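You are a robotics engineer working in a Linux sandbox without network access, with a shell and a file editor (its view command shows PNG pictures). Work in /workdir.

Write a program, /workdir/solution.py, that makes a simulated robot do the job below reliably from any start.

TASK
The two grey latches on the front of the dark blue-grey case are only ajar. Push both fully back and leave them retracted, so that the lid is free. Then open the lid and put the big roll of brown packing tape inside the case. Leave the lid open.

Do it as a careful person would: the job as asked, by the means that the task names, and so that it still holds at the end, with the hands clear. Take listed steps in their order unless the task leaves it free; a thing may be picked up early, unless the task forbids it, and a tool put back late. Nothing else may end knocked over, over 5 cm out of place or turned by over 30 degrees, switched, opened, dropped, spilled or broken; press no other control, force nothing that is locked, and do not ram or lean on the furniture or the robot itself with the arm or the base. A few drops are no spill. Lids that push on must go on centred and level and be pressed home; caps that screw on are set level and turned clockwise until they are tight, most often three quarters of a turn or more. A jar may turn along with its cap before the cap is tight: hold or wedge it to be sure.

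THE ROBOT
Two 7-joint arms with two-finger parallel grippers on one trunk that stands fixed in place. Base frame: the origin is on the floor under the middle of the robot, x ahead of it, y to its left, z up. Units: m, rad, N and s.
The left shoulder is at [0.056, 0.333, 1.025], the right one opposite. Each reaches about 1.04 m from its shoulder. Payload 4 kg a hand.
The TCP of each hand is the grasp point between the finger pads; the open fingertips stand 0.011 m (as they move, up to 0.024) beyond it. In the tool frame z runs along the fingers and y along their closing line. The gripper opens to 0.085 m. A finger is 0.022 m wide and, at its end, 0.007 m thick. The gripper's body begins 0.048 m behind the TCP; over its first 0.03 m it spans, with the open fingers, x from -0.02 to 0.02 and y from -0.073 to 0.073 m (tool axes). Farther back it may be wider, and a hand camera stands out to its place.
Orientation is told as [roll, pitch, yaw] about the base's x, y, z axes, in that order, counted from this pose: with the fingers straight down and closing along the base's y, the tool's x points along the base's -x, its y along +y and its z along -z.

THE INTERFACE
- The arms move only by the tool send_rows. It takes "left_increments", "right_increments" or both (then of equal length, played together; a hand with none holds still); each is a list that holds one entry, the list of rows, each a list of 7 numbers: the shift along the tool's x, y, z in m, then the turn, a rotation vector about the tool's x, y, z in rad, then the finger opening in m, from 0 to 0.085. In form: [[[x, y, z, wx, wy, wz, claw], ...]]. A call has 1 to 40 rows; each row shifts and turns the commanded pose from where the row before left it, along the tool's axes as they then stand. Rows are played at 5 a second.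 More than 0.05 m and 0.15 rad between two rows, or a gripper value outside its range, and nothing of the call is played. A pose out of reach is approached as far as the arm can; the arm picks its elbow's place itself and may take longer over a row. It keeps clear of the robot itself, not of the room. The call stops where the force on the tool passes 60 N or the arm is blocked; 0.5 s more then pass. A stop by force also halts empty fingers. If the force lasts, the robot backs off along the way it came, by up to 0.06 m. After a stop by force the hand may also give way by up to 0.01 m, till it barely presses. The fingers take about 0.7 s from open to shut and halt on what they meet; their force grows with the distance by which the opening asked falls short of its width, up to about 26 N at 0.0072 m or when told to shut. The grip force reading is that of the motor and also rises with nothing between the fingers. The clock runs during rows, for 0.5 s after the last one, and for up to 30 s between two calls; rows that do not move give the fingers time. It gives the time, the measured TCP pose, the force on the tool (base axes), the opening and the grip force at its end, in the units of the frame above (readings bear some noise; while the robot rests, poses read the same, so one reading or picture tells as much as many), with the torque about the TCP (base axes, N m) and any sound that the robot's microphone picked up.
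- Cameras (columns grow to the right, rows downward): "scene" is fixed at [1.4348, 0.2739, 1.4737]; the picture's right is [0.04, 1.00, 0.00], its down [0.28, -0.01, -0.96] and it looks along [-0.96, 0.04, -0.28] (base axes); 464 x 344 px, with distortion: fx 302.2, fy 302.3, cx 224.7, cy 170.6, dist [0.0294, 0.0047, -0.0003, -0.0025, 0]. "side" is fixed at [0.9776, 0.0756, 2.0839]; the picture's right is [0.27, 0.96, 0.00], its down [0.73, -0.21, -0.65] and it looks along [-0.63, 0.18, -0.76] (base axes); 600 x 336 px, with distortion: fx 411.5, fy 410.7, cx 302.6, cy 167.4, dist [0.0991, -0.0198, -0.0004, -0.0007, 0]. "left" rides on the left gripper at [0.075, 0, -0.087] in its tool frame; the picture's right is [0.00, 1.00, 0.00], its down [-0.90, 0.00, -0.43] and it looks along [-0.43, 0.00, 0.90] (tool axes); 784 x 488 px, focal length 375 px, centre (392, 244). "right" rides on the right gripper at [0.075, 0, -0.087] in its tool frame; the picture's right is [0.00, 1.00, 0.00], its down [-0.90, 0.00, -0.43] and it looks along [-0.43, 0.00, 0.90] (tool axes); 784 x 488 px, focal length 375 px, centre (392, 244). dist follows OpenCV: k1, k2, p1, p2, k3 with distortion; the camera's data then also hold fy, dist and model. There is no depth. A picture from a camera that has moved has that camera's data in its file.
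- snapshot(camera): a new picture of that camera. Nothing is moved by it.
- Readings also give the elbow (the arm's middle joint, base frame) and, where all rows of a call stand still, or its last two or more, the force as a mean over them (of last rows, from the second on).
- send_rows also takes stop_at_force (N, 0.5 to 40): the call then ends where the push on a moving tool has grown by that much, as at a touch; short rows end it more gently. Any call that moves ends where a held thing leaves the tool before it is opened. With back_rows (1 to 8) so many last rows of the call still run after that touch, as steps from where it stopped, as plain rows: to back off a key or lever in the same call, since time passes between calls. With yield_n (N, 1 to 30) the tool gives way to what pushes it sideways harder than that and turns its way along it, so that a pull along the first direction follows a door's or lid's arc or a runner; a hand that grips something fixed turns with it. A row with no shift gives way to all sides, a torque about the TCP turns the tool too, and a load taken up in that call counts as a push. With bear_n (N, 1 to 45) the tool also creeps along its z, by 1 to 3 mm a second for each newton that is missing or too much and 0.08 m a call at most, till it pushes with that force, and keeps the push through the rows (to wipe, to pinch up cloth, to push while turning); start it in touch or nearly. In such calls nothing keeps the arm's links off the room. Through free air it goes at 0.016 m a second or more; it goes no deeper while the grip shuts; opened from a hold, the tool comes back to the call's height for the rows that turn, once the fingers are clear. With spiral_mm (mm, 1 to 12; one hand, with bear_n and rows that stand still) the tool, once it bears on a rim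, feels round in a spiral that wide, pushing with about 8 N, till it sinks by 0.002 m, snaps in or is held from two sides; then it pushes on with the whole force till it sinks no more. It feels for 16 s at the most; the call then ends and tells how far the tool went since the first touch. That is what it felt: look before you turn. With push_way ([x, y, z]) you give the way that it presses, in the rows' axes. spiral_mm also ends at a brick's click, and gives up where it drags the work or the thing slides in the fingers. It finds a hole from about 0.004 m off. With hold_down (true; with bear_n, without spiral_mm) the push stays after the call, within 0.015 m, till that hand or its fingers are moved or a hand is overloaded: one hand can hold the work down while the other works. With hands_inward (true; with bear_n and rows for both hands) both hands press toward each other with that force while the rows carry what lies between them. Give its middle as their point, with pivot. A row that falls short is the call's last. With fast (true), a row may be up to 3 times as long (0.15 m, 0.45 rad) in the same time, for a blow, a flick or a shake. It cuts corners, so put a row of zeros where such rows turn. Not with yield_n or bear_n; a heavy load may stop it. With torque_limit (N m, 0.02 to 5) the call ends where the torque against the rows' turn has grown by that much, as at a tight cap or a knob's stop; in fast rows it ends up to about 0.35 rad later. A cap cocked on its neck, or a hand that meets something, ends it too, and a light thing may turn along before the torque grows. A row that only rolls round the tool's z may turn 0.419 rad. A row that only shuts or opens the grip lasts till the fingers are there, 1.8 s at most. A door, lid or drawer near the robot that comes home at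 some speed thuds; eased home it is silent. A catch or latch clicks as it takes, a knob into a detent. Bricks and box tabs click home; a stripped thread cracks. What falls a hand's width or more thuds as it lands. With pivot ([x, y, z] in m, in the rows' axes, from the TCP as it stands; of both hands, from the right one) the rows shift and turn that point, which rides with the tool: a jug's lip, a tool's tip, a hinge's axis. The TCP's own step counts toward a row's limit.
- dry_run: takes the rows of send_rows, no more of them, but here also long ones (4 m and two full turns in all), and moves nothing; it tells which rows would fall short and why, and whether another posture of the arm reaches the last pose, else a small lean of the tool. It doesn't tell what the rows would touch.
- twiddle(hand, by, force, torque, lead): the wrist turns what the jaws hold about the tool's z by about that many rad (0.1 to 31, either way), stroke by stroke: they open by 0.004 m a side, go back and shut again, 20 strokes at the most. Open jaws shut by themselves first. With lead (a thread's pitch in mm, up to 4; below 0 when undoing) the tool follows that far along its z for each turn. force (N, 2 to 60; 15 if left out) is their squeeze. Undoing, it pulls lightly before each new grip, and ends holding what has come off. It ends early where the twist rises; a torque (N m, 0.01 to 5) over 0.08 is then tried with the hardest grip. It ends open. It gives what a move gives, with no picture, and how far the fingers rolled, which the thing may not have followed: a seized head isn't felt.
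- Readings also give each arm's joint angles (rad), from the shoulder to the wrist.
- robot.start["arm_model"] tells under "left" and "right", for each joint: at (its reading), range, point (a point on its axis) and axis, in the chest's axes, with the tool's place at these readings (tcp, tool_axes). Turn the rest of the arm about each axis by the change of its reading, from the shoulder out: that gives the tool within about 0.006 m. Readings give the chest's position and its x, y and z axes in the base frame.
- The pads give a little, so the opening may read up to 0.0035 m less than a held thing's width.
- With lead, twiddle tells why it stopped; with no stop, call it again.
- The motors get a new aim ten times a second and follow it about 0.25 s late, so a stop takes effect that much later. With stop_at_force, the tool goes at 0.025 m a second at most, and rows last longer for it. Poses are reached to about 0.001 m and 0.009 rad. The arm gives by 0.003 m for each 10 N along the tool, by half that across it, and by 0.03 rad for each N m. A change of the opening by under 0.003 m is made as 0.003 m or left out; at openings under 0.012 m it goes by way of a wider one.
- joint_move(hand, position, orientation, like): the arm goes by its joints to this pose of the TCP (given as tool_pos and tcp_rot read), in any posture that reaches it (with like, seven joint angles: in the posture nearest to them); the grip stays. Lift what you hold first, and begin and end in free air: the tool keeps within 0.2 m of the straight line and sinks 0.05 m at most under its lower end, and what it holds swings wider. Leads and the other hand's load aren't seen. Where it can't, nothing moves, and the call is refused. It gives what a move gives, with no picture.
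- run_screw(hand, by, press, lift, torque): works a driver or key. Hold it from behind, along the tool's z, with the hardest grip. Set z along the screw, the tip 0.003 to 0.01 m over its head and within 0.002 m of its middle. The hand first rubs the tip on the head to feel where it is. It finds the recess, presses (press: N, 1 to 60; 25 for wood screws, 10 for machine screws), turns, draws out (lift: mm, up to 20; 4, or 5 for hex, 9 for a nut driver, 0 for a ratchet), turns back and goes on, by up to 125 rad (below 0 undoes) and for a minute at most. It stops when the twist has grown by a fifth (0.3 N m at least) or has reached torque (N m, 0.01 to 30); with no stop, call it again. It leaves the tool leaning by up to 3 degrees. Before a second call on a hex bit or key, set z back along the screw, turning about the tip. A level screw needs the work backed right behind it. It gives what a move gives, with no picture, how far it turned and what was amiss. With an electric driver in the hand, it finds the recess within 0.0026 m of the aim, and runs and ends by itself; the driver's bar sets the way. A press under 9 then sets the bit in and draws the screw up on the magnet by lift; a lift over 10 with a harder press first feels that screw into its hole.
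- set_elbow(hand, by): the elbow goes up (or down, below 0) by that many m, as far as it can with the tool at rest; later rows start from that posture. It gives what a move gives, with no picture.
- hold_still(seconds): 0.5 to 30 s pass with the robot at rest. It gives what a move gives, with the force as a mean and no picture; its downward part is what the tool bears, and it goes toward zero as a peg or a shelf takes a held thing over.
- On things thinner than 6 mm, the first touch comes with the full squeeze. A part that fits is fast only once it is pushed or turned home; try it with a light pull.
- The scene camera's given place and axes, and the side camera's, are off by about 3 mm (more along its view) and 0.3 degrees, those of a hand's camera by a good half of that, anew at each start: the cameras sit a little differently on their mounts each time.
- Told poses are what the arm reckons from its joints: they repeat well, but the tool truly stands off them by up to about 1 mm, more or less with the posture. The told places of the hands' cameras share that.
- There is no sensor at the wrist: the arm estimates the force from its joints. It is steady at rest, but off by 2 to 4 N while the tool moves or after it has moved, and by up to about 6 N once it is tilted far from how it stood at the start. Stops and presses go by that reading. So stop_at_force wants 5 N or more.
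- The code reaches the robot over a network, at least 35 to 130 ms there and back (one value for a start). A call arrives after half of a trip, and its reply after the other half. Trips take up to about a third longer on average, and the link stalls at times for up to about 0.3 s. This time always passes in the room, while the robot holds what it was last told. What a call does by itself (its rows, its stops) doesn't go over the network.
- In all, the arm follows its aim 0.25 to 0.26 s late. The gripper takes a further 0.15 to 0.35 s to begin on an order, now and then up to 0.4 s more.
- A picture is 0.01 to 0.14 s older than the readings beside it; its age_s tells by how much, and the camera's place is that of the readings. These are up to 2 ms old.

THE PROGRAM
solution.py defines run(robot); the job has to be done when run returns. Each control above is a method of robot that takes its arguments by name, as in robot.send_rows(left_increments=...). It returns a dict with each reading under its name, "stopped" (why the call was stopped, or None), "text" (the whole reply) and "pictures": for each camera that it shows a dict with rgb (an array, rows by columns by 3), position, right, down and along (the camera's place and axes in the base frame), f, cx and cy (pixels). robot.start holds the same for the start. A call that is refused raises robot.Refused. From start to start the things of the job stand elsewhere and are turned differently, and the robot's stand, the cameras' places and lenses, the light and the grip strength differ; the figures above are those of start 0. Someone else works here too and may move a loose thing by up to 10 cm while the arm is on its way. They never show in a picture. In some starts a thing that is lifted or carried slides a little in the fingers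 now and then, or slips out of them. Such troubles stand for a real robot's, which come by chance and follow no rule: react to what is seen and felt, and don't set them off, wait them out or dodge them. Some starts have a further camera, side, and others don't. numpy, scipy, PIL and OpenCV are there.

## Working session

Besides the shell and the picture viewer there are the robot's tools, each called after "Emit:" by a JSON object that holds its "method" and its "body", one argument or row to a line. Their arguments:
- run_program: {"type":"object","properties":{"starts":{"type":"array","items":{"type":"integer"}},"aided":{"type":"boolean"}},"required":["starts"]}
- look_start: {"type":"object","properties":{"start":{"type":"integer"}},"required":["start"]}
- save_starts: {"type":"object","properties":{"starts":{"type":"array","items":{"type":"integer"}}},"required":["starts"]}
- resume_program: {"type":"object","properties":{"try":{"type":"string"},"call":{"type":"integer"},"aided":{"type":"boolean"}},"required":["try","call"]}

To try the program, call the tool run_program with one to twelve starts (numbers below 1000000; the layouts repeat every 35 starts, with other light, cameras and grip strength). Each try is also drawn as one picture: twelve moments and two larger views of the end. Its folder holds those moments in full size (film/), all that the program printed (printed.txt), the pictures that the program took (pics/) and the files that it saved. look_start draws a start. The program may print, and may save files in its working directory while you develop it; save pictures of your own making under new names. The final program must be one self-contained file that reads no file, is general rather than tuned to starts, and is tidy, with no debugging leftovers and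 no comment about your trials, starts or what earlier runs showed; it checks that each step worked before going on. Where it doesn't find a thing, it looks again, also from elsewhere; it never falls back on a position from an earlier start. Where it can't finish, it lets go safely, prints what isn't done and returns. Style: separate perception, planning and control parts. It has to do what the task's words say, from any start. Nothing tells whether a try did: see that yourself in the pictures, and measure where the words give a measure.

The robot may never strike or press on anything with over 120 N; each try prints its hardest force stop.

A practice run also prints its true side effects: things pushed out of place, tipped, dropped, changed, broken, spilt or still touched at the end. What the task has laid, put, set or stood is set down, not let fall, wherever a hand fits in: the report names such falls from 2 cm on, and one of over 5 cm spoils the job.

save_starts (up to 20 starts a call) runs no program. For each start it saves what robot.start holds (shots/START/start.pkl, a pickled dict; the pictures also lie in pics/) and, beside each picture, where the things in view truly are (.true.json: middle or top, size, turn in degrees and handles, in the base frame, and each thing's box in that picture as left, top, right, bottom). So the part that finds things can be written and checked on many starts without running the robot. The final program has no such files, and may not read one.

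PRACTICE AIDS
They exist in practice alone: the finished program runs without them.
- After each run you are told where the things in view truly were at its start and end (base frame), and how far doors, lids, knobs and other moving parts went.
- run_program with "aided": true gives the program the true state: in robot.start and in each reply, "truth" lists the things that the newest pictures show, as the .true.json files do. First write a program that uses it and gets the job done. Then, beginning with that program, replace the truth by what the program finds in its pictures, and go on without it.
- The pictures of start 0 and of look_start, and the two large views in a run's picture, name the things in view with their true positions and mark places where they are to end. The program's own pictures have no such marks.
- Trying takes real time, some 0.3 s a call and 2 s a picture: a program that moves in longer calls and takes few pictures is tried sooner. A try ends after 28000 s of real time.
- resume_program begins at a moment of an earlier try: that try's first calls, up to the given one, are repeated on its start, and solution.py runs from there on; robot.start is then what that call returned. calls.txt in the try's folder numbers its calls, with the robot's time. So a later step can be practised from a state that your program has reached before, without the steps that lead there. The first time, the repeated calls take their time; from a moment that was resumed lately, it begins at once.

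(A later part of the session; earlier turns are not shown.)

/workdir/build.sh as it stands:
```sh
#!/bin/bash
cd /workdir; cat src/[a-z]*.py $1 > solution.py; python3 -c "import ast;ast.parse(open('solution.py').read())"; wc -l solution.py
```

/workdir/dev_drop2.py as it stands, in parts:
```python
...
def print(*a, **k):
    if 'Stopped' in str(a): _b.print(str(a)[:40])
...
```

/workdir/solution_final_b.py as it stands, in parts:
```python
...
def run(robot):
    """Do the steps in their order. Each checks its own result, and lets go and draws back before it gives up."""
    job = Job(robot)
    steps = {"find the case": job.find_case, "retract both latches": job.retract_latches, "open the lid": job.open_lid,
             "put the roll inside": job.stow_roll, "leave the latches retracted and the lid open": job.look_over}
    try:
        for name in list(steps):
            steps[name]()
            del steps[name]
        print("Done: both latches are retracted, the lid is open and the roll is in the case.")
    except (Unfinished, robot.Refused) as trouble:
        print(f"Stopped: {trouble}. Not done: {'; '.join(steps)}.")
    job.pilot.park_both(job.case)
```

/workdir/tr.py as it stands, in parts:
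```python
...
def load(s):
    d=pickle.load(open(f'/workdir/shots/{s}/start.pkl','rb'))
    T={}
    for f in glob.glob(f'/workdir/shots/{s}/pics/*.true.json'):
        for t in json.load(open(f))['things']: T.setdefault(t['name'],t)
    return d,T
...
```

View /workdir/runs/041_start204777/film.png

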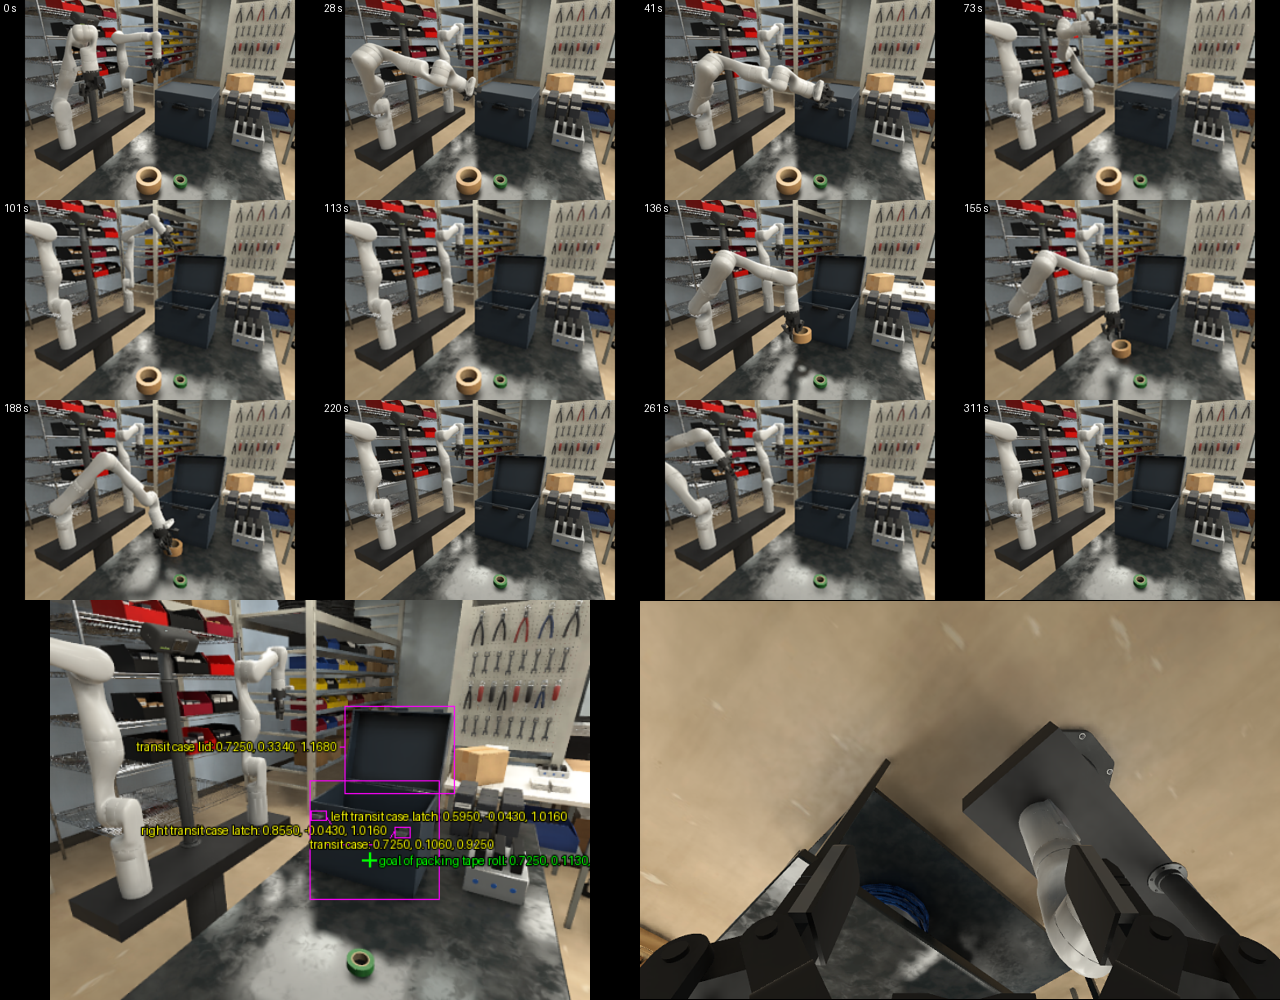

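```bash
cd /workdir; cat > seq.py <<'E'
import glob,os,sys
for d in sorted(sum((glob.glob(a) for a in sys.argv[1:]),[])):
    calls=[l.split() for l in open(d+'/calls.txt') if l[0].isdigit()]
    pics=[p for p in sorted(os.listdir(d+'/pics')) if p.endswith('.png') and not p.startswith('000')]
    cams=iter(pics); s=''
    for c in calls:
        n=c[3]
        if n=='snapshot':
            p=next(cams,'xxxxside.png'); k=p[4:-4]
            s+={'scene':'c','side':'','left':'L','right':'R'}[k]
        elif n=='send_rows': s+='.'
        elif n=='joint_move': s+='j'
        else: s+='?'
    print(d[5:], s)
E
python3 seq.py 'runs/041_*'; ls runs/041_start204777/pics/*.png | xargs -n1 basename | tr '\n' ' '; sed -n 45,100p runs/041_start204777/calls.txt | tr '\n' ';'; ls
```

```text
041_start118903 jjj.R.j.Rc...Rjjjj.jjjj.Lc...L.jj.Lc.....Lccj.jj.R.R.....c....R.cjj.jjj.L.L.....c....L.cjjj.jj.Rcjj
041_start204777 jj.R.j.Rc...Rj.Rc...Rjjjjjj.Lc.....Lccj.jj.R.R.....c....R.c.jj.R.R.R.cjj.R.R.......Rcjjjcjj.Ljj.j.Rj.Rj.Rjj.Rj.Rjj.Ljj.Ljj
041_start311238 jj.R.j.Rc...Rj.Rc...Rjjjjj.Lc.....Lccj.jj.R.R.....c....R.c.jj.R.R.....c....R.c.jj.Rcjj
041_start427519 jj.R.jj.Rc...Rj.Rc...Rjjjjj.Lc.....Lcc.jj.L.L.....c....L.cjjj.jj.Rcjj
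041_start50011 jjj.Rjj.jj.Lc...Lj.Lc...L.jj.Lc.....Lcc.jjj.L.L.....c....L.cjjjj.Rcjjj
041_start538246 jj.R.j.Rc...Rj.Rc...Rjjjjjjj.Lc.....Lccjj.j.R.R.....c....R.c.j.Rcj
041_start649083 jjj.R.j.Rc...Rjjjj.jjjj.Lc...L.jj.Lc.....Lccj.jj.R.R.....c....R.cjj.jjj.L.L.L.cjjj.L.L.....c....L.cjjjj.jj.Rcjj
041_start73452 jj.R.j.Rc...Rj.Rc...Rjjjjjj.Lc.....Lccjjjj.j.R.R.....c....R.c.jj.R.R.....c....R.c.j.Rcj
041_start751364 jj.R.j.Rc...Rj.Rc...Rjjjjjj.Lc.....Lccjj.j.R.R.....c....R.c.jj.Rcj
041_start862905 jjj.R.j.Rc...Rjj.jjj.Lc...L.jj.Lc.....Lccj.jjjj.R.R.....c....R.cjjjj.jjj.L.L.....c....L.cjj.jj.Rcjj
041_start913471 jj.Ljj.jj.Rc...Rjj.jjjj.Lc...L.jj.Lc.....Lcc.jj.L.L.....c....L.cjj.jj.Rcjj
041_start987650 jj.R.j.Rc...Rj.Rc...Rjjjjjjj.Lc.....Lccjj.j.R.R.....c....R.c.jj.Rcj
000_left.png 000_right.png 000_scene.png 000_side.png 006_right.png 011_right.png 012_scene.png 013_side.png 018_right.png 022_right.png 023_scene.png 024_side.png 029_right.png 040_left.png 041_scene.png 042_side.png 051_left.png 052_scene.png 053_side.png 054_scene.png 055_side.png 063_right.png 065_right.png 073_scene.png 074_side.png 080_right.png 082_scene.png 083_side.png 090_right.png 092_right.png 094_right.png 096_scene.png 097_side.png 102_right.png 104_right.png 114_right.png 115_scene.png 116_side.png 121_scene.png 122_side.png 127_left.png 134_right.png 137_right.png 141_right.png 145_right.png 149_right.png 154_left.png 158_left.png 45 115.3 s send_rows;46 118.4 s joint_move;47 121.3 s joint_move;48 122.4 s send_rows;49 122.7 s snapshot;50 124.8 s send_rows;51 124.9 s snapshot;52 125.9 s send_rows;53 128.7 s send_rows;54 130.5 s send_rows;55 131.8 s send_rows;56 136.2 s send_rows;57 136.3 s snapshot;58 136.5 s snapshot;59 137.8 s send_rows;60 141.8 s send_rows;61 143.4 s send_rows;62 144.4 s send_rows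;63 144.5 s snapshot;64 145.8 s send_rows;65 145.9 s snapshot;66 146.1 s snapshot;67 154.5 s send_rows;68 159.4 s joint_move;69 162.8 s joint_move;70 163.8 s send_rows;71 163.9 s snapshot;72 165.4 s send_rows;73 165.5 s snapshot;74 166.9 s send_rows;75 167.1 s snapshot;76 168.3 s send_rows;77 168.4 s snapshot;78 168.6 s snapshot;79 176.4 s joint_move;80 178.8 s joint_move;81 180.6 s send_rows;82 180.7 s snapshot;83 182.2 s send_rows;84 182.3 s snapshot;85 183.4 s send_rows;86 186.2 s send_rows;87 188.4 s send_rows;88 189.7 s send_rows;89 195.9 s send_rows;90 197.7 s send_rows;91 199.9 s send_rows;92 200.0 s snapshot;93 200.2 s snapshot;94 200.3 s snapshot;95 213.6 s joint_move;96 216.2 s joint_move;97 219.4 s joint_move;98 219.5 s snapshot;99 219.7 s snapshot;100 231.4 s joint_move;build.sh
c1.py
crop.py
dev_a.py
dev_b.py
dev_blind.py
dev_c.py
dev_drop.py
dev_drop2.py
dev_lib.py
dev_mode.py
dev_noside.py
dev_quiet.py
dev_sag.py
dev_stand.py
dev_trace.py
e1.py
e2.py
e3.py
ev.py
l1.py
l2.py
l3.py
l4.py
l5.py
l6.py
p1.py
pics
probe_lib.py
r1.py
r2.py
r3.py
r4.py
runs
seq.py
sheet.py
shots
slips_sheet.png
solution.py
solution_final_a.py
solution_final_b.py
src
src_bak1
src_bak2
start0
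summ.py
t1.py
t10.py
t11.py
t12.py
t13.py
t14.py
t2.py
t3.py
t4.py
t5.py
t6.py
t7.py
t8.py
t9.py
tile.py
tr.py
tri.py
u1.py
u2.py
u3.py
u4.py
u5.py
v
w1.py
w2.py
w3.py
w4.py
w5.py
w6.py
w7.py
```

```bash
cd /workdir; python3 - <<'E'
import cv2,numpy as np,json
d='runs/041_start204777/pics/'
t=[]
for n in '090_right 092_right 094_right 097_side 104_right 114_right 115_scene 116_side'.split():
    im=cv2.resize(cv2.imread(d+n+'.png'),(392,244),interpolation=cv2.INTER_AREA)
    cv2.putText(im,n,(5,20),0,0.6,(0,255,255),2); t.append(im)
    j=json.load(open(d+n+'.json')); print(n,j['position'],j['along'])
cv2.imwrite('v/f204777.png',np.vstack([np.hstack(t[:4]),np.hstack(t[4:])]))
E
cat dev_trace.py; cat dev_drop2.py
```

```text
090_right [0.6473, -0.2111, 1.065] [-0.0278, 0.0015, -0.9996]
092_right [0.678, -0.2176, 0.9915] [-0.0285, 0.0019, -0.9996]
094_right [0.646, -0.212, 1.0659] [-0.0265, 0.0031, -0.9997]
097_side [1.0672, -0.4713, 1.9134] [-0.4482, 0.425, -0.7865]
104_right [0.7416, -0.1687, 0.9918] [-0.0243, -0.0007, -0.9997]
114_right [0.6917, 0.0666, 1.2263] [-0.0206, -0.0152, -0.9997]
115_scene [1.0425, -0.8888, 1.4106] [-0.4526, 0.8254, -0.3375]
116_side [1.0672, -0.4713, 1.9134] [-0.4482, 0.425, -0.7865]


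# ---- development tracing
import time as _time, pickle as _pickle
np.set_printoptions(precision=3, suppress=True, linewidth=200)
_LOG=[]
def _wrap(cls, name, show):
    f = getattr(cls, name)
    def g(self, *a, **k):
        r = f(self, *a, **k)
        m = show(self, a, k, r)
        if m: print(m)
        return r
    setattr(cls, name, g)
def _heard(b): return [l for l in b.reading['text'].split('\n') if 'heard' in l]
def _to(s, a, k, r):
    b = s.body; e = (b.pose(s.hand).p - b.aims[s.hand].p) * 1e3
    if a[0]=='set' and not r and 'force' in b.reading['stopped']: return print(' set %.0f' % (1e3*(b.pose(s.hand).p[2]-s.poses[-1].p[2])-12), end=' ')
    if not r or _heard(b) or (np.abs(e).max() > 3 and a[0]!='push'):
        return '  t%.0f to %s %s place %s err %s F %s w %.3f %s %s' % (b.reading['t'], a[0], r, s.place, e.round(0), b.reading[s.hand + '_ft_force'], b.width(s.hand), (b.reading['stopped'] or '')[:50], _heard(b)) + ('' if r or b.reading['stopped'] else b.reading['text'][:200])
_wrap(Trip, 'to', _to)
_wrap(Body, 'take_posture', lambda s, a, k, r: None if r else '  HOP failed %s' % s.reading['stopped'])
_wrap(Pilot, 'travel', lambda s, a, k, r: None if r else '  TRAVEL failed')
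_wrap(Pilot, 'routes', lambda s, a, k, r: print('t%.0f %d %s' % (s.body.reading['t'], len(r), r and '%s %.2f %.2f' % (r[0].hand[0], r[0].cost, r[0].option.cost)), end=' '))
_c = lambda c: c and '(%.4f %.4f %.2f lid %.0f)' % (c.x, c.y, np.degrees(c.yaw), np.degrees(c.lid))
_wrap(Job, 'measure_case', lambda s, a, k, r: 'measure %s %s' % (r, _c(s.case)))
_wrap(Job, 'follow_case', lambda s, a, k, r: ' MOVED '+_c(s.case) if r else print(' ev %.2f lid %.0f' % (case_evidence(a[0], s.case), np.degrees(s.case.lid)), end=''))
_wrap(Job, 'push_latch', lambda s, a, k, r: 'latch %s %s' % (r, _c(s.case)))
_wrap(Job, 'find_roll', lambda s, a, k, r: 'roll ' + str(r[0] and (r[0].origin, round(np.degrees(r[0].yaw)), round(np.degrees(r[0].tilt)))))
_wrap(Job, 'pick_up', lambda s, a, k, r: 'pick %s w %.4f t%.0f l%.0f' % (r, s.body.width(a[0].hand), np.degrees(np.arccos(min(1,-a[0].poses[3].R[2,2]))), np.degrees(np.arccos(min(1,(a[0].poses[8].R@a[0].poses[-1].R.T)[2,2])))))
import sys as _sys
_JOB=[]
_wrap(Job, 'find_case', lambda s, a, k, r: None)
def _view(s, a, k, r):
    f = _sys._getframe(2); names = []
    job = None
    while f:
        if isinstance(f.f_locals.get('self'), Job):
            job = f.f_locals['self']; names.append(f.f_code.co_name)
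        f = f.f_back
    case = getattr(job, 'case', None)
    _LOG.append(dict(cam=a[0], by=names, reading={k: v for k, v in s.reading.items() if k != 'pictures'}, case=case and (case.x, case.y, case.yaw, case.lid), error=s.mounts[a[0]].error.copy()))
    _pickle.dump(_LOG, open('views.pkl', 'wb'))
_wrap(Body, 'view', _view)
_la = latch_angle
def latch_angle(view, case, x):
    S = 5 * np.array([[outline_score([view], place, latch_boxes(x, a), 0.002, 0.0015) for a in np.radians(np.arange(0, 81, 5))] for place in places_around(case, 0.003, 3)]).max(0)
    i = S.argmax(); print('   L%+.2f %d: %.2f (%.2f)' % (x, 5 * i, S[i], S[np.abs(np.arange(17) - i) > 3].max()), end='')
    return np.radians(5 * i) if S[i] > 0.3 else None
_run = run
def run(robot):
    jm = robot.joint_move
    class R:
        def __getattr__(s, n): return getattr(robot, n)
        def joint_move(s, **k):
            try: return jm(**k)
            except robot.Refused as e:
                print('  REFUSED',end=''); raise
    t = _time.process_time()
    _run(R())
    print('cpu %.0f' % (_time.process_time() - t))


# ---- dev: let the roll fall several times at the top of the lane, level or leaned, and measure how far it runs
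import builtins as _b
def print(*a, **k):
    if 'Stopped' in str(a): _b.print(str(a)[:40])
_D = {'n': 0}
_co = carry_options
def carry_options(case, roll, shoulder, spots, clutter, rng, count=400):
    o, sc = _co(case, roll, shoulder, spots, clutter, rng, 900)
    def lean(w): return np.degrees(np.arccos(min(1, (w[7][1].R @ w[10][1].R.T)[2, 2])))
    if _D['n'] < 7 and o and o[0].way[7][1].p[2] > 1.05: o = [x for x in o if lean(x.way) < 1]
    return o, sc
def _where(b):
    for c in ('scene', 'side'):
        if c in b.fixed_cameras:
            for t in b.robot.snapshot(camera=c)['truth']:
                if t['name'] == 'packing tape roll': return np.array(t['centre'])
_to1 = Trip.to
def _to3(s, name, **k):
    if name == 'over' and s.place == 4 and _D['n'] < 7 and s.poses[7].p[2] > 1.05:
        if not _to1(s, 'carry', **k): _b.print('real slip on the climb ->', (s.body.robot.hold_still(seconds=2), _where(s.body))[1], 'from', s.body.pose(s.hand).p); return False
        b = s.body; _D['n'] += 1; p = _where(b); w = b.width(s.hand) + 0.006
        b.send(s.hand, [[0.0] * 6 + [w]] * 8); b.send(s.hand, [[0.0] * 7] * 4)
        if b.width(s.hand) > 0.01: _b.print('no drop'); return False
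        q = _where(b); tilt = np.degrees(np.arccos(-s.poses[3].R[2, 2]))
        _b.print('tilt %.0f run' % tilt, 'lost' if q is None or p is None else '%.2f z %.3f' % (np.linalg.norm((q - p)[:2]), q[2]), end='; ')
        return False
    return _to1(s, name, **k)
Trip.to = _to3
```

View /workdir/v/f204777.png

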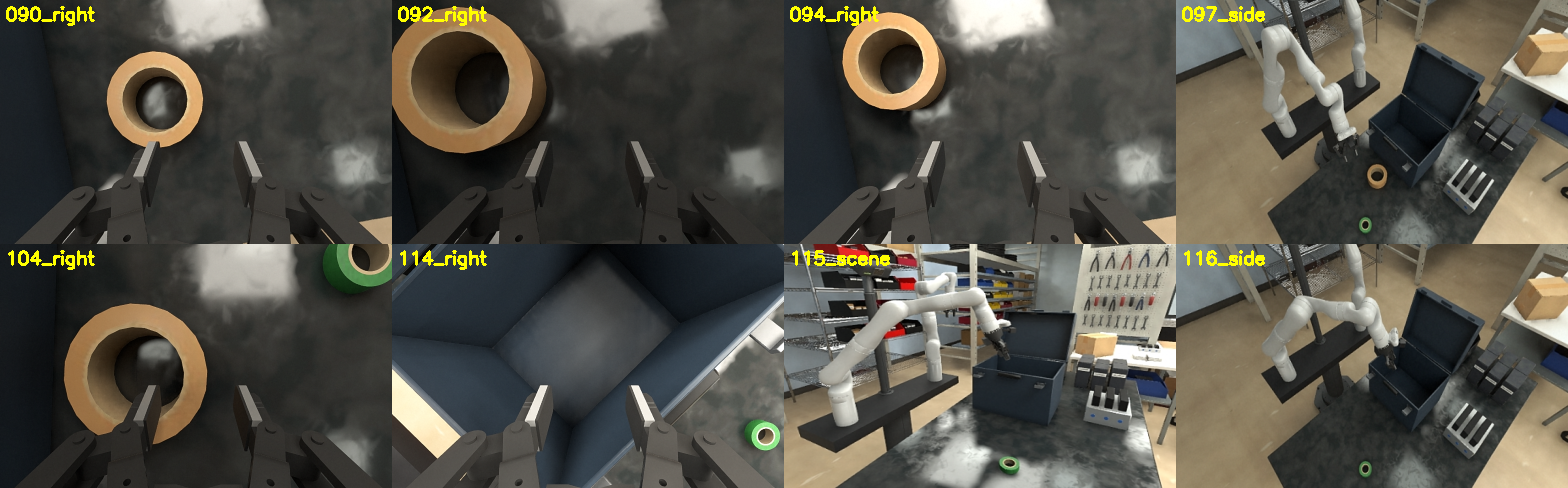

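```bash
cd /workdir; cat > solution.py <<'E'
def run(robot):
    s = robot.start
    print(s["text"][:900])
    for i in range(7):
        r = robot.snapshot(camera="side")
        print(r.get("t"), [(t["name"], t.get("centre")) for t in r.get("truth", []) if "packing" in t["name"]])
E
```

```text
(no output)
```

Emit:
{"method": "resume_program", "body": {
  "try": "041_start204777",
  "call": 89,
  "aided": true
}}

```text
start 204777: the program ran to its end; ended at 197 s after 7 calls; force stops 0; side effects: packing tape on the floor; picture: runs/042_start204777/film.png
truly, at the start (base frame, m): left transit case latch middle [0.595, -0.04, 1.035], turned to 25.0 degrees (shut 0.0, open 80.0); right transit case latch middle [0.855, -0.04, 1.035], turned to 25.0 degrees (shut 0.0, open 80.0); transit case lid middle [0.725, 0.112, 1.102], turned to -0.0 degrees (shut 0.0, open 105.0); packing tape roll middle [0.729, -0.396, 0.824], turned 178.0 degrees; transit case middle [0.725, 0.105, 0.925], turned 0.0 degrees
truly, at the end (base frame, m): left transit case latch middle [0.595, -0.043, 1.016], turned to 80.0 degrees (shut 0.0, open 80.0); right transit case latch middle [0.855, -0.043, 1.016], turned to 80.0 degrees (shut 0.0, open 80.0); transit case lid middle [0.725, 0.334, 1.168], turned to 105.0 degrees (shut 0.0, open 105.0); transit case middle [0.725, 0.106, 0.925], turned 0.0 degrees
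truly, parts that move: left transit case latch turns from 0 (shut) to 80 (open) degrees: 25 at the start, 25 to 80 on the way, 80 at the end; right transit case latch turns from 0 (shut) to 80 (open) degrees: 25 at the start, 25 to 80 on the way, 80 at the end; transit case lid turns from 0 (shut) to 105 (open) degrees: -0 at the start, -0 to 105 on the way, 105 at the end
t: 195.9
left_tool_pos: [0.0077, 0.6254, 1.2251]
left_tcp_rot: [0.002, -0.002, -0.002]
left_ft_force: [2.1, -1.6, 0.3]
left_moment: [0.35, 0.31, -0.02]
left_width: 0.0851
left_grasp_force: 0.1
left_joint angles: [-0.511, -0.08, 1.141, 1.316, 0.073, 1.857, -1.466]
left_elbow: [0.0309, 0.3241, 1.445]
right_tool_pos: [0.6675, -0.0442, 1.1154]
right_tcp_rot: [-0.003, 0.417, -2.356]
right_ft_force: [-1.2, -1.2, -0.7]
right_moment: [0.24, -0.12, 0.16]
right_width: 0.0
right_grasp_force: 25.6
right_joint angles: [0.311, 0.62, -0.113, 0.859, -0.098, 1.283, 0.405]
right_elbow: [0.2941, -0.2611, 1.3678]
right joints allow a turn about the tool's z of: [3.665, -2.967]
chest position: [-0.0001, 0.0002, 1.0249]
chest axes: [[1.0, 0.0001, 0.0], [-0.0001, 1.0, 0.0], [0.0, 0.0, 1.0]]
heard: thud
stopped in row 28 (right hand): the held thing left the tool; the commanded pose is now the measured one
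None [('packing tape roll', [0.97, -0.279, 0.866])]
None [('packing tape roll', [1.036, -0.317, 0.86])]
None [('packing tape roll', [1.102, -0.339, 0.858])]
None [('packing tape roll', [1.183, -0.378, 0.857])]
None [('packing tape roll', [1.249, -0.408, 0.857])]
None [('packing tape roll', [1.322, -0.426, 0.802])]
None [('packing tape roll', [1.386, -0.438, 0.613])]
```

```bash
cd /workdir; sed -i 's/"leave the latches retracted and the lid open": job.look_over/"check the latches and the lid once more": job.look_over/' src/i_job.py; ./build.sh; diff solution.py solution_final_b.py; cp solution.py solution_final_c.py
```

```text
1542 solution.py
1534c1534
<              "put the roll inside": job.stow_roll, "check the latches and the lid once more": job.look_over}
---
>              "put the roll inside": job.stow_roll, "leave the latches retracted and the lid open": job.look_over}
```

Emit:
{"method": "run_program", "body": {
  "starts": [35000,35003,35006,35009,35012,35015,35018,35021,35024,35027,35030,35033]
}}

```text
start 35000: the program ran to its end; ended at 151 s after 76 calls; force stops 0; side effects: none; picture: runs/043_start35000/film.png
truly, at the start (base frame, m): left transit case latch middle [0.227, 0.685, 1.035], turned to 25.0 degrees (shut 0.0, open 80.0); right transit case latch middle [0.411, 0.869, 1.035], turned to 25.0 degrees (shut 0.0, open 80.0); transit case lid middle [0.211, 0.885, 1.102], turned to -0.0 degrees (shut 0.0, open 105.0); packing tape roll middle [0.503, 0.471, 0.824], turned -1.0 degrees; transit case middle [0.216, 0.88, 0.925], turned 45.0 degrees
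truly, at the end (base frame, m): left transit case latch middle [0.229, 0.682, 1.016], turned to 80.0 degrees (shut 0.0, open 80.0); right transit case latch middle [0.413, 0.866, 1.016], turned to 80.0 degrees (shut 0.0, open 80.0); transit case lid middle [0.054, 1.041, 1.168], turned to 105.0 degrees (shut 0.0, open 105.0); packing tape roll middle [0.195, 0.903, 0.832], turned 60.0 degrees; transit case middle [0.215, 0.879, 0.925], turned 45.0 degrees
truly, parts that move: left transit case latch turns from 0 (shut) to 80 (open) degrees: 25 at the start, 25 to 80 on the way, 80 at the end; right transit case latch turns from 0 (shut) to 80 (open) degrees: 25 at the start, 25 to 80 on the way, 80 at the end; transit case lid turns from 0 (shut) to 105 (open) degrees: -0 at the start, -0 to 105 on the way, 105 at the end
Done: both latches are retracted, the lid is open and the roll is in the case.

start 35003: the program ran to its end; ended at 154 s after 76 calls; force stops 0; side effects: none; picture: runs/043_start35003/film.png
truly, at the start (base frame, m): left transit case latch middle [0.568, -0.296, 1.035], turned to 25.0 degrees (shut 0.0, open 80.0); right transit case latch middle [0.756, -0.476, 1.035], turned to 25.0 degrees (shut 0.0, open 80.0); transit case lid middle [0.767, -0.276, 1.102], turned to -0.0 degrees (shut 0.0, open 105.0); packing tape roll middle [0.326, -0.474, 0.824], turned 83.0 degrees; transit case middle [0.763, -0.281, 0.925], turned -44.0 degrees; insulating tape middle [0.561, -0.561, 0.809], turned -45.0 degrees
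truly, at the end (base frame, m): left transit case latch middle [0.566, -0.299, 1.016], turned to 80.0 degrees (shut 0.0, open 80.0); right transit case latch middle [0.754, -0.478, 1.016], turned to 80.0 degrees (shut 0.0, open 80.0); transit case lid middle [0.92, -0.116, 1.168], turned to 105.0 degrees (shut 0.0, open 105.0); packing tape roll middle [0.787, -0.295, 0.832], turned 99.0 degrees; transit case middle [0.763, -0.281, 0.925], turned -44.0 degrees
truly, parts that move: left transit case latch turns from 0 (shut) to 80 (open) degrees: 25 at the start, 25 to 80 on the way, 80 at the end; right transit case latch turns from 0 (shut) to 80 (open) degrees: 25 at the start, 25 to 80 on the way, 80 at the end; transit case lid turns from 0 (shut) to 105 (open) degrees: -0 at the start, -0 to 105 on the way, 105 at the end
Done: both latches are retracted, the lid is open and the roll is in the case.

start 35006: the program ran to its end; ended at 168 s after 82 calls; force stops 0; side effects: none; picture: runs/043_start35006/film.png
truly, at the start (base frame, m): left transit case latch middle [0.644, 0.242, 1.035], turned to 25.0 degrees (shut 0.0, open 80.0); right transit case latch middle [0.903, 0.234, 1.035], turned to 25.0 degrees (shut 0.0, open 80.0); transit case lid middle [0.778, 0.39, 1.102], turned to -0.0 degrees (shut 0.0, open 105.0); packing tape roll middle [0.651, -0.14, 0.824], turned -50.0 degrees; transit case middle [0.778, 0.384, 0.925], turned -2.0 degrees
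truly, at the end (base frame, m): left transit case latch middle [0.643, 0.238, 1.016], turned to 80.0 degrees (shut 0.0, open 80.0); right transit case latch middle [0.903, 0.231, 1.016], turned to 80.0 degrees (shut 0.0, open 80.0); transit case lid middle [0.784, 0.612, 1.168], turned to 105.0 degrees (shut 0.0, open 105.0); packing tape roll middle [0.863, 0.432, 0.832], turned -4.0 degrees; transit case middle [0.778, 0.384, 0.925], turned -2.0 degrees
truly, parts that move: left transit case latch turns from 0 (shut) to 80 (open) degrees: 25 at the start, 25 to 80 on the way, 80 at the end; right transit case latch turns from 0 (shut) to 80 (open) degrees: 25 at the start, 25 to 80 on the way, 80 at the end; transit case lid turns from 0 (shut) to 105 (open) degrees: -0 at the start, -0 to 105 on the way, 105 at the end
Done: both latches are retracted, the lid is open and the roll is in the case.

start 35009: the program ran to its end; ended at 164 s after 84 calls; force stops 0; side effects: none; picture: runs/043_start35009/film.png
truly, at the start (base frame, m): left transit case latch middle [0.481, -0.223, 1.035], turned to 25.0 degrees (shut 0.0, open 80.0); right transit case latch middle [0.665, -0.407, 1.035], turned to 25.0 degrees (shut 0.0, open 80.0); transit case lid middle [0.68, -0.208, 1.102], turned to -0.0 degrees (shut 0.0, open 105.0); packing tape roll middle [0.335, -0.502, 0.824], turned -164.0 degrees; transit case middle [0.676, -0.212, 0.925], turned -45.0 degrees; insulating tape middle [0.462, -0.603, 0.809], turned -45.0 degrees
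truly, at the end (base frame, m): left transit case latch middle [0.478, -0.226, 1.016], turned to 80.0 degrees (shut 0.0, open 80.0); right transit case latch middle [0.662, -0.41, 1.016], turned to 80.0 degrees (shut 0.0, open 80.0); transit case lid middle [0.837, -0.051, 1.168], turned to 105.0 degrees (shut 0.0, open 105.0); transit case middle [0.676, -0.212, 0.925], turned -45.0 degrees
truly, parts that move: left transit case latch turns from 0 (shut) to 80 (open) degrees: 25 at the start, 25 to 80 on the way, 80 at the end; right transit case latch turns from 0 (shut) to 80 (open) degrees: 25 at the start, 25 to 80 on the way, 80 at the end; transit case lid turns from 0 (shut) to 105 (open) degrees: -0 at the start, -0 to 105 on the way, 105 at the end
Done: both latches are retracted, the lid is open and the roll is in the case.

start 35012: the program ran to its end; ended at 148 s after 73 calls; force stops 0; side effects: none; picture: runs/043_start35012/film.png
truly, at the start (base frame, m): left transit case latch middle [0.547, -0.284, 1.035], turned to 25.0 degrees (shut 0.0, open 80.0); right transit case latch middle [0.705, -0.491, 1.035], turned to 25.0 degrees (shut 0.0, open 80.0); transit case lid middle [0.747, -0.295, 1.102], turned to -0.0 degrees (shut 0.0, open 105.0); packing tape roll middle [0.286, -0.54, 0.824], turned -119.0 degrees; transit case middle [0.741, -0.299, 0.925], turned -53.0 degrees; insulating tape middle [0.437, -0.578, 0.809], turned -45.0 degrees
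truly, at the end (base frame, m): left transit case latch middle [0.544, -0.286, 1.016], turned to 80.0 degrees (shut 0.0, open 80.0); right transit case latch middle [0.702, -0.493, 1.016], turned to 80.0 degrees (shut 0.0, open 80.0); transit case lid middle [0.923, -0.161, 1.168], turned to 105.0 degrees (shut 0.0, open 105.0); packing tape roll middle [0.743, -0.291, 0.832], turned -141.0 degrees; transit case middle [0.742, -0.299, 0.925], turned -53.0 degrees
truly, parts that move: left transit case latch turns from 0 (shut) to 80 (open) degrees: 25 at the start, 25 to 80 on the way, 80 at the end; right transit case latch turns from 0 (shut) to 80 (open) degrees: 25 at the start, 25 to 80 on the way, 80 at the end; transit case lid turns from 0 (shut) to 105 (open) degrees: -0 at the start, -0 to 105 on the way, 105 at the end
Done: both latches are retracted, the lid is open and the roll is in the case.

start 35015: the program ran to its end; ended at 226 s after 109 calls; force stops 0; side effects: none; picture: runs/043_start35015/film.png
truly, at the start (base frame, m): left transit case latch middle [0.631, 0.243, 1.035], turned to 25.0 degrees (shut 0.0, open 80.0); right transit case latch middle [0.89, 0.217, 1.035], turned to 25.0 degrees (shut 0.0, open 80.0); transit case lid middle [0.776, 0.381, 1.102], turned to -0.0 degrees (shut 0.0, open 105.0); packing tape roll middle [0.841, -0.023, 0.824], turned -20.0 degrees; transit case middle [0.775, 0.375, 0.925], turned -6.0 degrees
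truly, at the end (base frame, m): left transit case latch middle [0.631, 0.239, 1.016], turned to 80.0 degrees (shut 0.0, open 80.0); right transit case latch middle [0.89, 0.214, 1.016], turned to 80.0 degrees (shut 0.0, open 80.0); transit case lid middle [0.798, 0.602, 1.168], turned to 105.0 degrees (shut 0.0, open 105.0); packing tape roll middle [0.836, 0.395, 0.832], turned 18.0 degrees; transit case middle [0.775, 0.375, 0.925], turned -6.0 degrees
truly, parts that move: left transit case latch turns from 0 (shut) to 80 (open) degrees: 25 at the start, 25 to 80 on the way, 80 at the end; right transit case latch turns from 0 (shut) to 80 (open) degrees: 25 at the start, 25 to 80 on the way, 80 at the end; transit case lid turns from 0 (shut) to 105 (open) degrees: -0 at the start, -0 to 105 on the way, 105 at the end
Done: both latches are retracted, the lid is open and the roll is in the case.

start 35018: the program ran to its end; ended at 221 s after 106 calls; force stops 0; side effects: none; picture: runs/043_start35018/film.png
truly, at the start (base frame, m): left transit case latch middle [0.57, -0.059, 1.035], turned to 25.0 degrees (shut 0.0, open 80.0); right transit case latch middle [0.83, -0.066, 1.035], turned to 25.0 degrees (shut 0.0, open 80.0); transit case lid middle [0.704, 0.089, 1.102], turned to -0.0 degrees (shut 0.0, open 105.0); packing tape roll middle [0.904, -0.244, 0.824], turned -74.0 degrees; transit case middle [0.704, 0.083, 0.925], turned -2.0 degrees; parts bin middle [0.7, 0.4, 0.9], turned 90.0 degrees; parts carton middle [0.73, 0.4, 0.874], turned 91.0 degrees; parts carton middle [0.73, 0.322, 0.862], turned 90.0 degrees
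truly, at the end (base frame, m): left transit case latch middle [0.57, -0.063, 1.016], turned to 80.0 degrees (shut 0.0, open 80.0); right transit case latch middle [0.83, -0.07, 1.016], turned to 80.0 degrees (shut 0.0, open 80.0); transit case lid middle [0.71, 0.311, 1.168], turned to 105.0 degrees (shut 0.0, open 105.0); packing tape roll middle [0.711, 0.114, 0.832], turned -71.0 degrees; transit case middle [0.704, 0.083, 0.925], turned -2.0 degrees
truly, parts that move: left transit case latch turns from 0 (shut) to 80 (open) degrees: 25 at the start, 25 to 80 on the way, 80 at the end; right transit case latch turns from 0 (shut) to 80 (open) degrees: 25 at the start, 25 to 80 on the way, 80 at the end; transit case lid turns from 0 (shut) to 105 (open) degrees: -0 at the start, -0 to 105 on the way, 105 at the end
Done: both latches are retracted, the lid is open and the roll is in the case.

start 35021: the program ran to its end; ended at 189 s after 93 calls; force stops 0; side effects: none; picture: runs/043_start35021/film.png
truly, at the start (base frame, m): left transit case latch middle [0.534, -0.378, 1.035], turned to 25.0 degrees (shut 0.0, open 80.0); right transit case latch middle [0.718, -0.562, 1.035], turned to 25.0 degrees (shut 0.0, open 80.0); transit case lid middle [0.733, -0.363, 1.102], turned to -0.0 degrees (shut 0.0, open 105.0); packing tape roll middle [0.621, -0.614, 0.824], turned 76.0 degrees; transit case middle [0.729, -0.367, 0.925], turned -45.0 degrees
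truly, at the end (base frame, m): left transit case latch middle [0.531, -0.381, 1.016], turned to 80.0 degrees (shut 0.0, open 80.0); right transit case latch middle [0.715, -0.564, 1.016], turned to 80.0 degrees (shut 0.0, open 80.0); transit case lid middle [0.89, -0.206, 1.168], turned to 105.0 degrees (shut 0.0, open 105.0); packing tape roll middle [0.766, -0.333, 0.832], turned 58.0 degrees; transit case middle [0.729, -0.367, 0.925], turned -45.0 degrees
truly, parts that move: left transit case latch turns from 0 (shut) to 80 (open) degrees: 25 at the start, 25 to 80 on the way, 80 at the end; right transit case latch turns from 0 (shut) to 80 (open) degrees: 25 at the start, 25 to 80 on the way, 80 at the end; transit case lid turns from 0 (shut) to 105 (open) degrees: -0 at the start, -0 to 105 on the way, 105 at the end
Done: both latches are retracted, the lid is open and the roll is in the case.

start 35024: the program ran to its end; ended at 216 s after 113 calls; force stops 0; side effects: none; picture: runs/043_start35024/film.png
truly, at the start (base frame, m): left transit case latch middle [0.612, -0.177, 1.035], turned to 25.0 degrees (shut 0.0, open 80.0); right transit case latch middle [0.811, -0.344, 1.035], turned to 25.0 degrees (shut 0.0, open 80.0); transit case lid middle [0.809, -0.144, 1.102], turned to -0.0 degrees (shut 0.0, open 105.0); packing tape roll middle [0.504, -0.4, 0.824], turned 166.0 degrees; transit case middle [0.805, -0.149, 0.925], turned -40.0 degrees; insulating tape middle [0.559, -0.559, 0.809], turned -45.0 degrees
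truly, at the end (base frame, m): left transit case latch middle [0.609, -0.18, 1.016], turned to 80.0 degrees (shut 0.0, open 80.0); right transit case latch middle [0.808, -0.347, 1.016], turned to 80.0 degrees (shut 0.0, open 80.0); transit case lid middle [0.952, 0.025, 1.168], turned to 105.0 degrees (shut 0.0, open 105.0); packing tape roll middle [0.815, -0.126, 0.832], turned 166.0 degrees; transit case middle [0.805, -0.149, 0.925], turned -40.0 degrees
truly, parts that move: left transit case latch turns from 0 (shut) to 80 (open) degrees: 25 at the start, 25 to 80 on the way, 80 at the end; right transit case latch turns from 0 (shut) to 80 (open) degrees: 25 at the start, 25 to 80 on the way, 80 at the end; transit case lid turns from 0 (shut) to 105 (open) degrees: -0 at the start, -0 to 105 on the way, 105 at the end
Done: both latches are retracted, the lid is open and the roll is in the case.

start 35027: the program ran to its end; ended at 199 s after 97 calls; force stops 0; side effects: none; picture: runs/043_start35027/film.png
truly, at the start (base frame, m): left transit case latch middle [0.595, -0.04, 1.035], turned to 25.0 degrees (shut 0.0, open 80.0); right transit case latch middle [0.855, -0.04, 1.035], turned to 25.0 degrees (shut 0.0, open 80.0); transit case lid middle [0.725, 0.112, 1.102], turned to -0.0 degrees (shut 0.0, open 105.0); packing tape roll middle [0.729, -0.396, 0.824], turned 178.0 degrees; transit case middle [0.725, 0.105, 0.925], turned 0.0 degrees
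truly, at the end (base frame, m): left transit case latch middle [0.595, -0.043, 1.016], turned to 80.0 degrees (shut 0.0, open 80.0); right transit case latch middle [0.855, -0.043, 1.016], turned to 80.0 degrees (shut 0.0, open 80.0); transit case lid middle [0.725, 0.334, 1.168], turned to 105.0 degrees (shut 0.0, open 105.0); packing tape roll middle [0.7, 0.157, 0.832], turned -119.0 degrees; transit case middle [0.725, 0.106, 0.925], turned 0.0 degrees
truly, parts that move: left transit case latch turns from 0 (shut) to 80 (open) degrees: 25 at the start, 25 to 80 on the way, 80 at the end; right transit case latch turns from 0 (shut) to 80 (open) degrees: 25 at the start, 25 to 80 on the way, 80 at the end; transit case lid turns from 0 (shut) to 105 (open) degrees: -0 at the start, -0 to 105 on the way, 105 at the end
Done: both latches are retracted, the lid is open and the roll is in the case.

start 35030: the program ran to its end; ended at 156 s after 77 calls; force stops 0; side effects: none; picture: runs/043_start35030/film.png
truly, at the start (base frame, m): left transit case latch middle [0.595, 0.206, 1.035], turned to 25.0 degrees (shut 0.0, open 80.0); right transit case latch middle [0.855, 0.206, 1.035], turned to 25.0 degrees (shut 0.0, open 80.0); transit case lid middle [0.725, 0.358, 1.102], turned to -0.0 degrees (shut 0.0, open 105.0); packing tape roll middle [0.553, 0.036, 0.824], turned -94.0 degrees; transit case middle [0.725, 0.351, 0.925], turned 0.0 degrees
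truly, at the end (base frame, m): left transit case latch middle [0.595, 0.203, 1.016], turned to 80.0 degrees (shut 0.0, open 80.0); right transit case latch middle [0.855, 0.203, 1.016], turned to 80.0 degrees (shut 0.0, open 80.0); transit case lid middle [0.724, 0.58, 1.168], turned to 105.0 degrees (shut 0.0, open 105.0); packing tape roll middle [0.756, 0.38, 0.832], turned -90.0 degrees; transit case middle [0.725, 0.352, 0.925], turned 0.0 degrees
truly, parts that move: left transit case latch turns from 0 (shut) to 80 (open) degrees: 25 at the start, 25 to 80 on the way, 80 at the end; right transit case latch turns from 0 (shut) to 80 (open) degrees: 25 at the start, 25 to 80 on the way, 80 at the end; transit case lid turns from 0 (shut) to 105 (open) degrees: -0 at the start, -0 to 105 on the way, 105 at the end
Done: both latches are retracted, the lid is open and the roll is in the case.

start 35033: the program ran to its end; ended at 204 s after 102 calls; force stops 0; side effects: none; picture: runs/043_start35033/film.png
truly, at the start (base frame, m): left transit case latch middle [0.595, 0.137, 1.035], turned to 25.0 degrees (shut 0.0, open 80.0); right transit case latch middle [0.855, 0.137, 1.035], turned to 25.0 degrees (shut 0.0, open 80.0); transit case lid middle [0.725, 0.289, 1.102], turned to -0.0 degrees (shut 0.0, open 105.0); packing tape roll middle [0.649, -0.265, 0.824], turned 62.0 degrees; transit case middle [0.725, 0.282, 0.925], turned 0.0 degrees
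truly, at the end (base frame, m): left transit case latch middle [0.595, 0.134, 1.016], turned to 80.0 degrees (shut 0.0, open 80.0); right transit case latch middle [0.855, 0.134, 1.016], turned to 80.0 degrees (shut 0.0, open 80.0); transit case lid middle [0.724, 0.511, 1.168], turned to 105.0 degrees (shut 0.0, open 105.0); packing tape roll middle [0.725, 0.313, 0.832], turned 141.0 degrees; transit case middle [0.725, 0.283, 0.925], turned 0.0 degrees
truly, parts that move: left transit case latch turns from 0 (shut) to 80 (open) degrees: 25 at the start, 25 to 80 on the way, 80 at the end; right transit case latch turns from 0 (shut) to 80 (open) degrees: 25 at the start, 25 to 80 on the way, 80 at the end; transit case lid turns from 0 (shut) to 105 (open) degrees: -0 at the start, -0 to 105 on the way, 105 at the end
Done: both latches are retracted, the lid is open and the roll is in the case.
```

```bash
cd /workdir; python3 seq.py 'runs/043_*'; python3 - <<'E'
import glob,os,re,cv2,numpy as np
tiles=[]
for d in sorted(glob.glob('runs/043_*')):
    calls=[l.split() for l in open(d+'/calls.txt') if l[0].isdigit()]
    pics=[p for p in sorted(os.listdir(d+'/pics')) if p.endswith('.png') and not p.startswith('000')]
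    cams=iter(pics); s=''; names=[]
    for c in calls:
        n=c[3]; p=None
        if n=='snapshot':
            p=next(cams); k=p[4:-4]
            ch={'scene':'c','side':'','left':'H','right':'H'}[k]
        else: ch='.' if n=='send_rows' else 'j'
        if ch: s+=ch; names.append(p)
    ms=list(re.finditer(r'H\.H\.{6,8}H|H\.H\.{5,6}c\.{3,4}H',s))
    for m in ms:
        kind='set' if m.group().endswith('c....H') else 'SLIP'
        if kind=='set' and m is not ms[-1]: continue
        im=cv2.resize(cv2.imread(d+'/pics/'+names[m.end()-1]),(294,183),interpolation=cv2.INTER_AREA)
        cv2.putText(im,d[-5:]+' '+names[m.end()-1][:3]+' '+kind,(5,20),0,0.55,(0,255,255),2)
        tiles.append(im)
while len(tiles)%5: tiles.append(np.zeros_like(tiles[0]))
cv2.imwrite('v/ends_043.png',np.vstack([np.hstack(tiles[i:i+5]) for i in range(0,len(tiles),5)]))
E
cmp solution.py solution_final_c.py && echo final-in-place
```

```text
043_start35000 jjj.Rjjjj.jj.Lc...Lj.Lc...L.jj.Lc.....Lcc.jjj.L.L.....c....L.c.j.Lcj
043_start35003 jj.R.j.Rc...Rj.Rc...Rjjjjjj.Lc.....Lccjj.j.R.R.....c....R.c.jj.Rcjjj
043_start35006 jj.Ljj.jj.Rc...Rjj.jjjj.Lc...L.jj.Lc.....Lcc.jj.L.L.....c....L.cjj.jj.Rcjj
043_start35009 jj.R.j.Rc...Rj.Rc...Rjjjjj.Lc.....Lccjj.j.R.R.R.cjj.R.R.....c....R.c.jj.Rcj
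043_start35012 jj.R.j.Rc...Rj.Rc...Rjjjjjj.Lc.....Lccjj.j.R.R.....c....R.c.j.Rcj
043_start35015 jjj.R.j.Rc...Rjj.jjj.Lc...L.jj.Lc.....Lccj.jjjj.R.R.....c....R.cjjjj.jjj.L.L.....c....L.cjj.jj.Rcjj
043_start35018 jj.R.j.Rc...Rj.Rc...Rjjjjj.Lc.....Lccj.jj.R.R.R.cjj.R.R.....c....R.c.jj.R.R.....c...Rc.jj.Rcjjj
043_start35021 jj.R.j.Rc...Rj.Rc...Rjjjjj.Lc.....Lccjjjj.j.R.R.......Rcjj.R.R.....c....R.c.jj.Rcj
043_start35024 jj.R.j.Rc...Rj.Rc...Rjjjjj.Lc.....Lccjjjj.j.R.R.....c....R.c.jj.R.R.......Rcjj.R.R.....c...Rc.jj.Rcj
043_start35027 jj.R.j.Rc...Rj.Rc...Rjjjjjj.Lc.....Lccj.jj.R.R.....c....R.c.jj.R.R.....c....R.c.jj.Rcjj
043_start35030 jj.R.jj.Rc...Rjj.Rc...Rjjjjj.Lc.....Lcc.jj.L.L.....c....L.cjj.jj.Rcjj
043_start35033 jj.R.j.Rc...Rjj.Rc...Rjjjjj.Lc.....Lccj.jj.R.R.....c....R.cjj.jjj.L.L.....c....L.cjj.jj.Rcjj
final-in-place
```

View /workdir/v/ends_043.png

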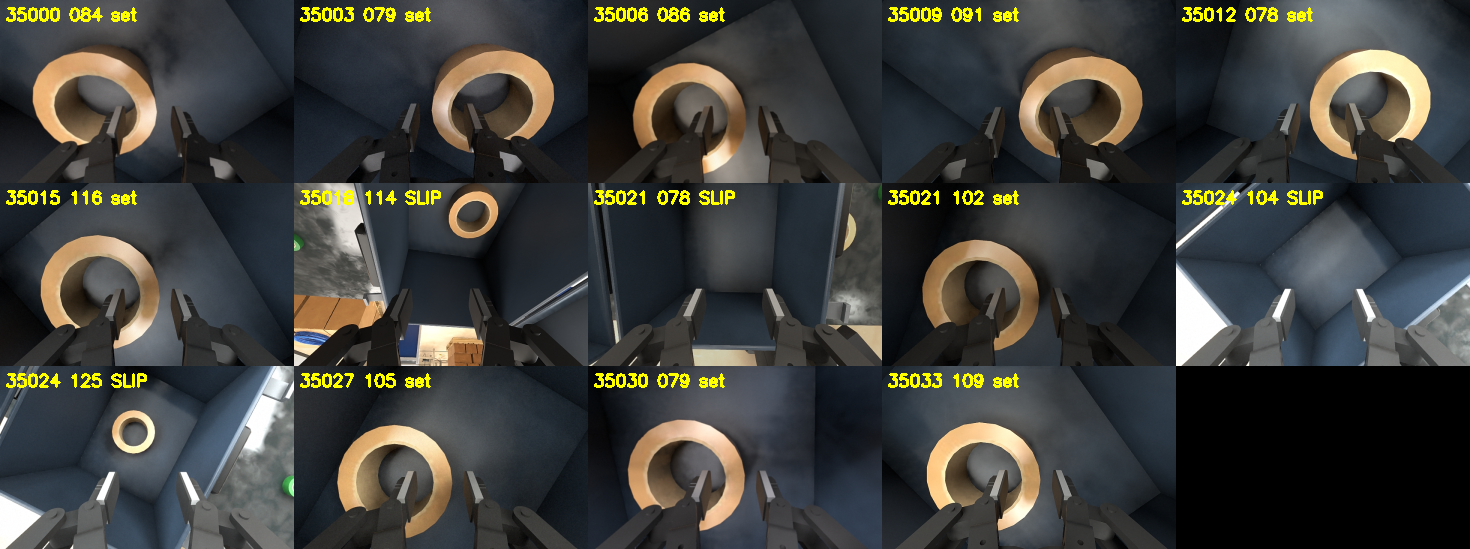

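```bash
cd /workdir; for s in 35018 35024 35030; do echo $s; tail -22 runs/043_start$s/calls.txt | tr '\n' ';' | sed 's/send_rows/rows/g; s/snapshot/pic/g; s/joint_move/jm/g'; echo; done; cmp solution.py solution_final_c.py && echo ok; grep -nE "open\(|pickle|truth|TODO|start [0-9]" solution.py
```

```text
35018
85 182.6 s rows;86 184.4 s rows;87 185.6 s rows;88 191.8 s rows;89 191.9 s pic;90 192.1 s pic;91 194.5 s rows;92 196.5 s rows;93 199.0 s rows;94 199.1 s pic;95 199.2 s pic;96 199.4 s pic;97 201.4 s rows;98 203.9 s jm;99 207.2 s jm;100 208.0 s rows;101 208.1 s pic;102 208.3 s pic;103 208.4 s pic;104 212.1 s jm;105 215.3 s jm;106 220.9 s jm;
35024
90 181.4 s pic;91 182.3 s rows;92 185.1 s rows;93 186.9 s rows;94 188.0 s rows;95 193.8 s rows;96 193.9 s pic;97 193.9 s pic;98 196.5 s rows;99 198.4 s rows;100 201.0 s rows;101 201.1 s pic;102 201.2 s pic;103 201.3 s pic;104 203.0 s rows;105 206.0 s jm;106 209.0 s jm;107 209.7 s rows;108 209.8 s pic;109 209.9 s pic;110 210.0 s pic;111 216.0 s jm;
35030
56 123.1 s rows;57 123.2 s pic;58 123.3 s pic;59 126.1 s rows;60 130.2 s rows;61 132.3 s rows;62 133.4 s rows;63 133.5 s pic;64 136.3 s rows;65 136.4 s pic;66 136.5 s pic;67 138.7 s jm;68 142.2 s jm;69 144.4 s rows;70 147.0 s jm;71 149.4 s jm;72 150.2 s rows;73 150.2 s pic;74 150.3 s pic;75 150.4 s pic;76 153.3 s jm;77 155.7 s jm;
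ok
```

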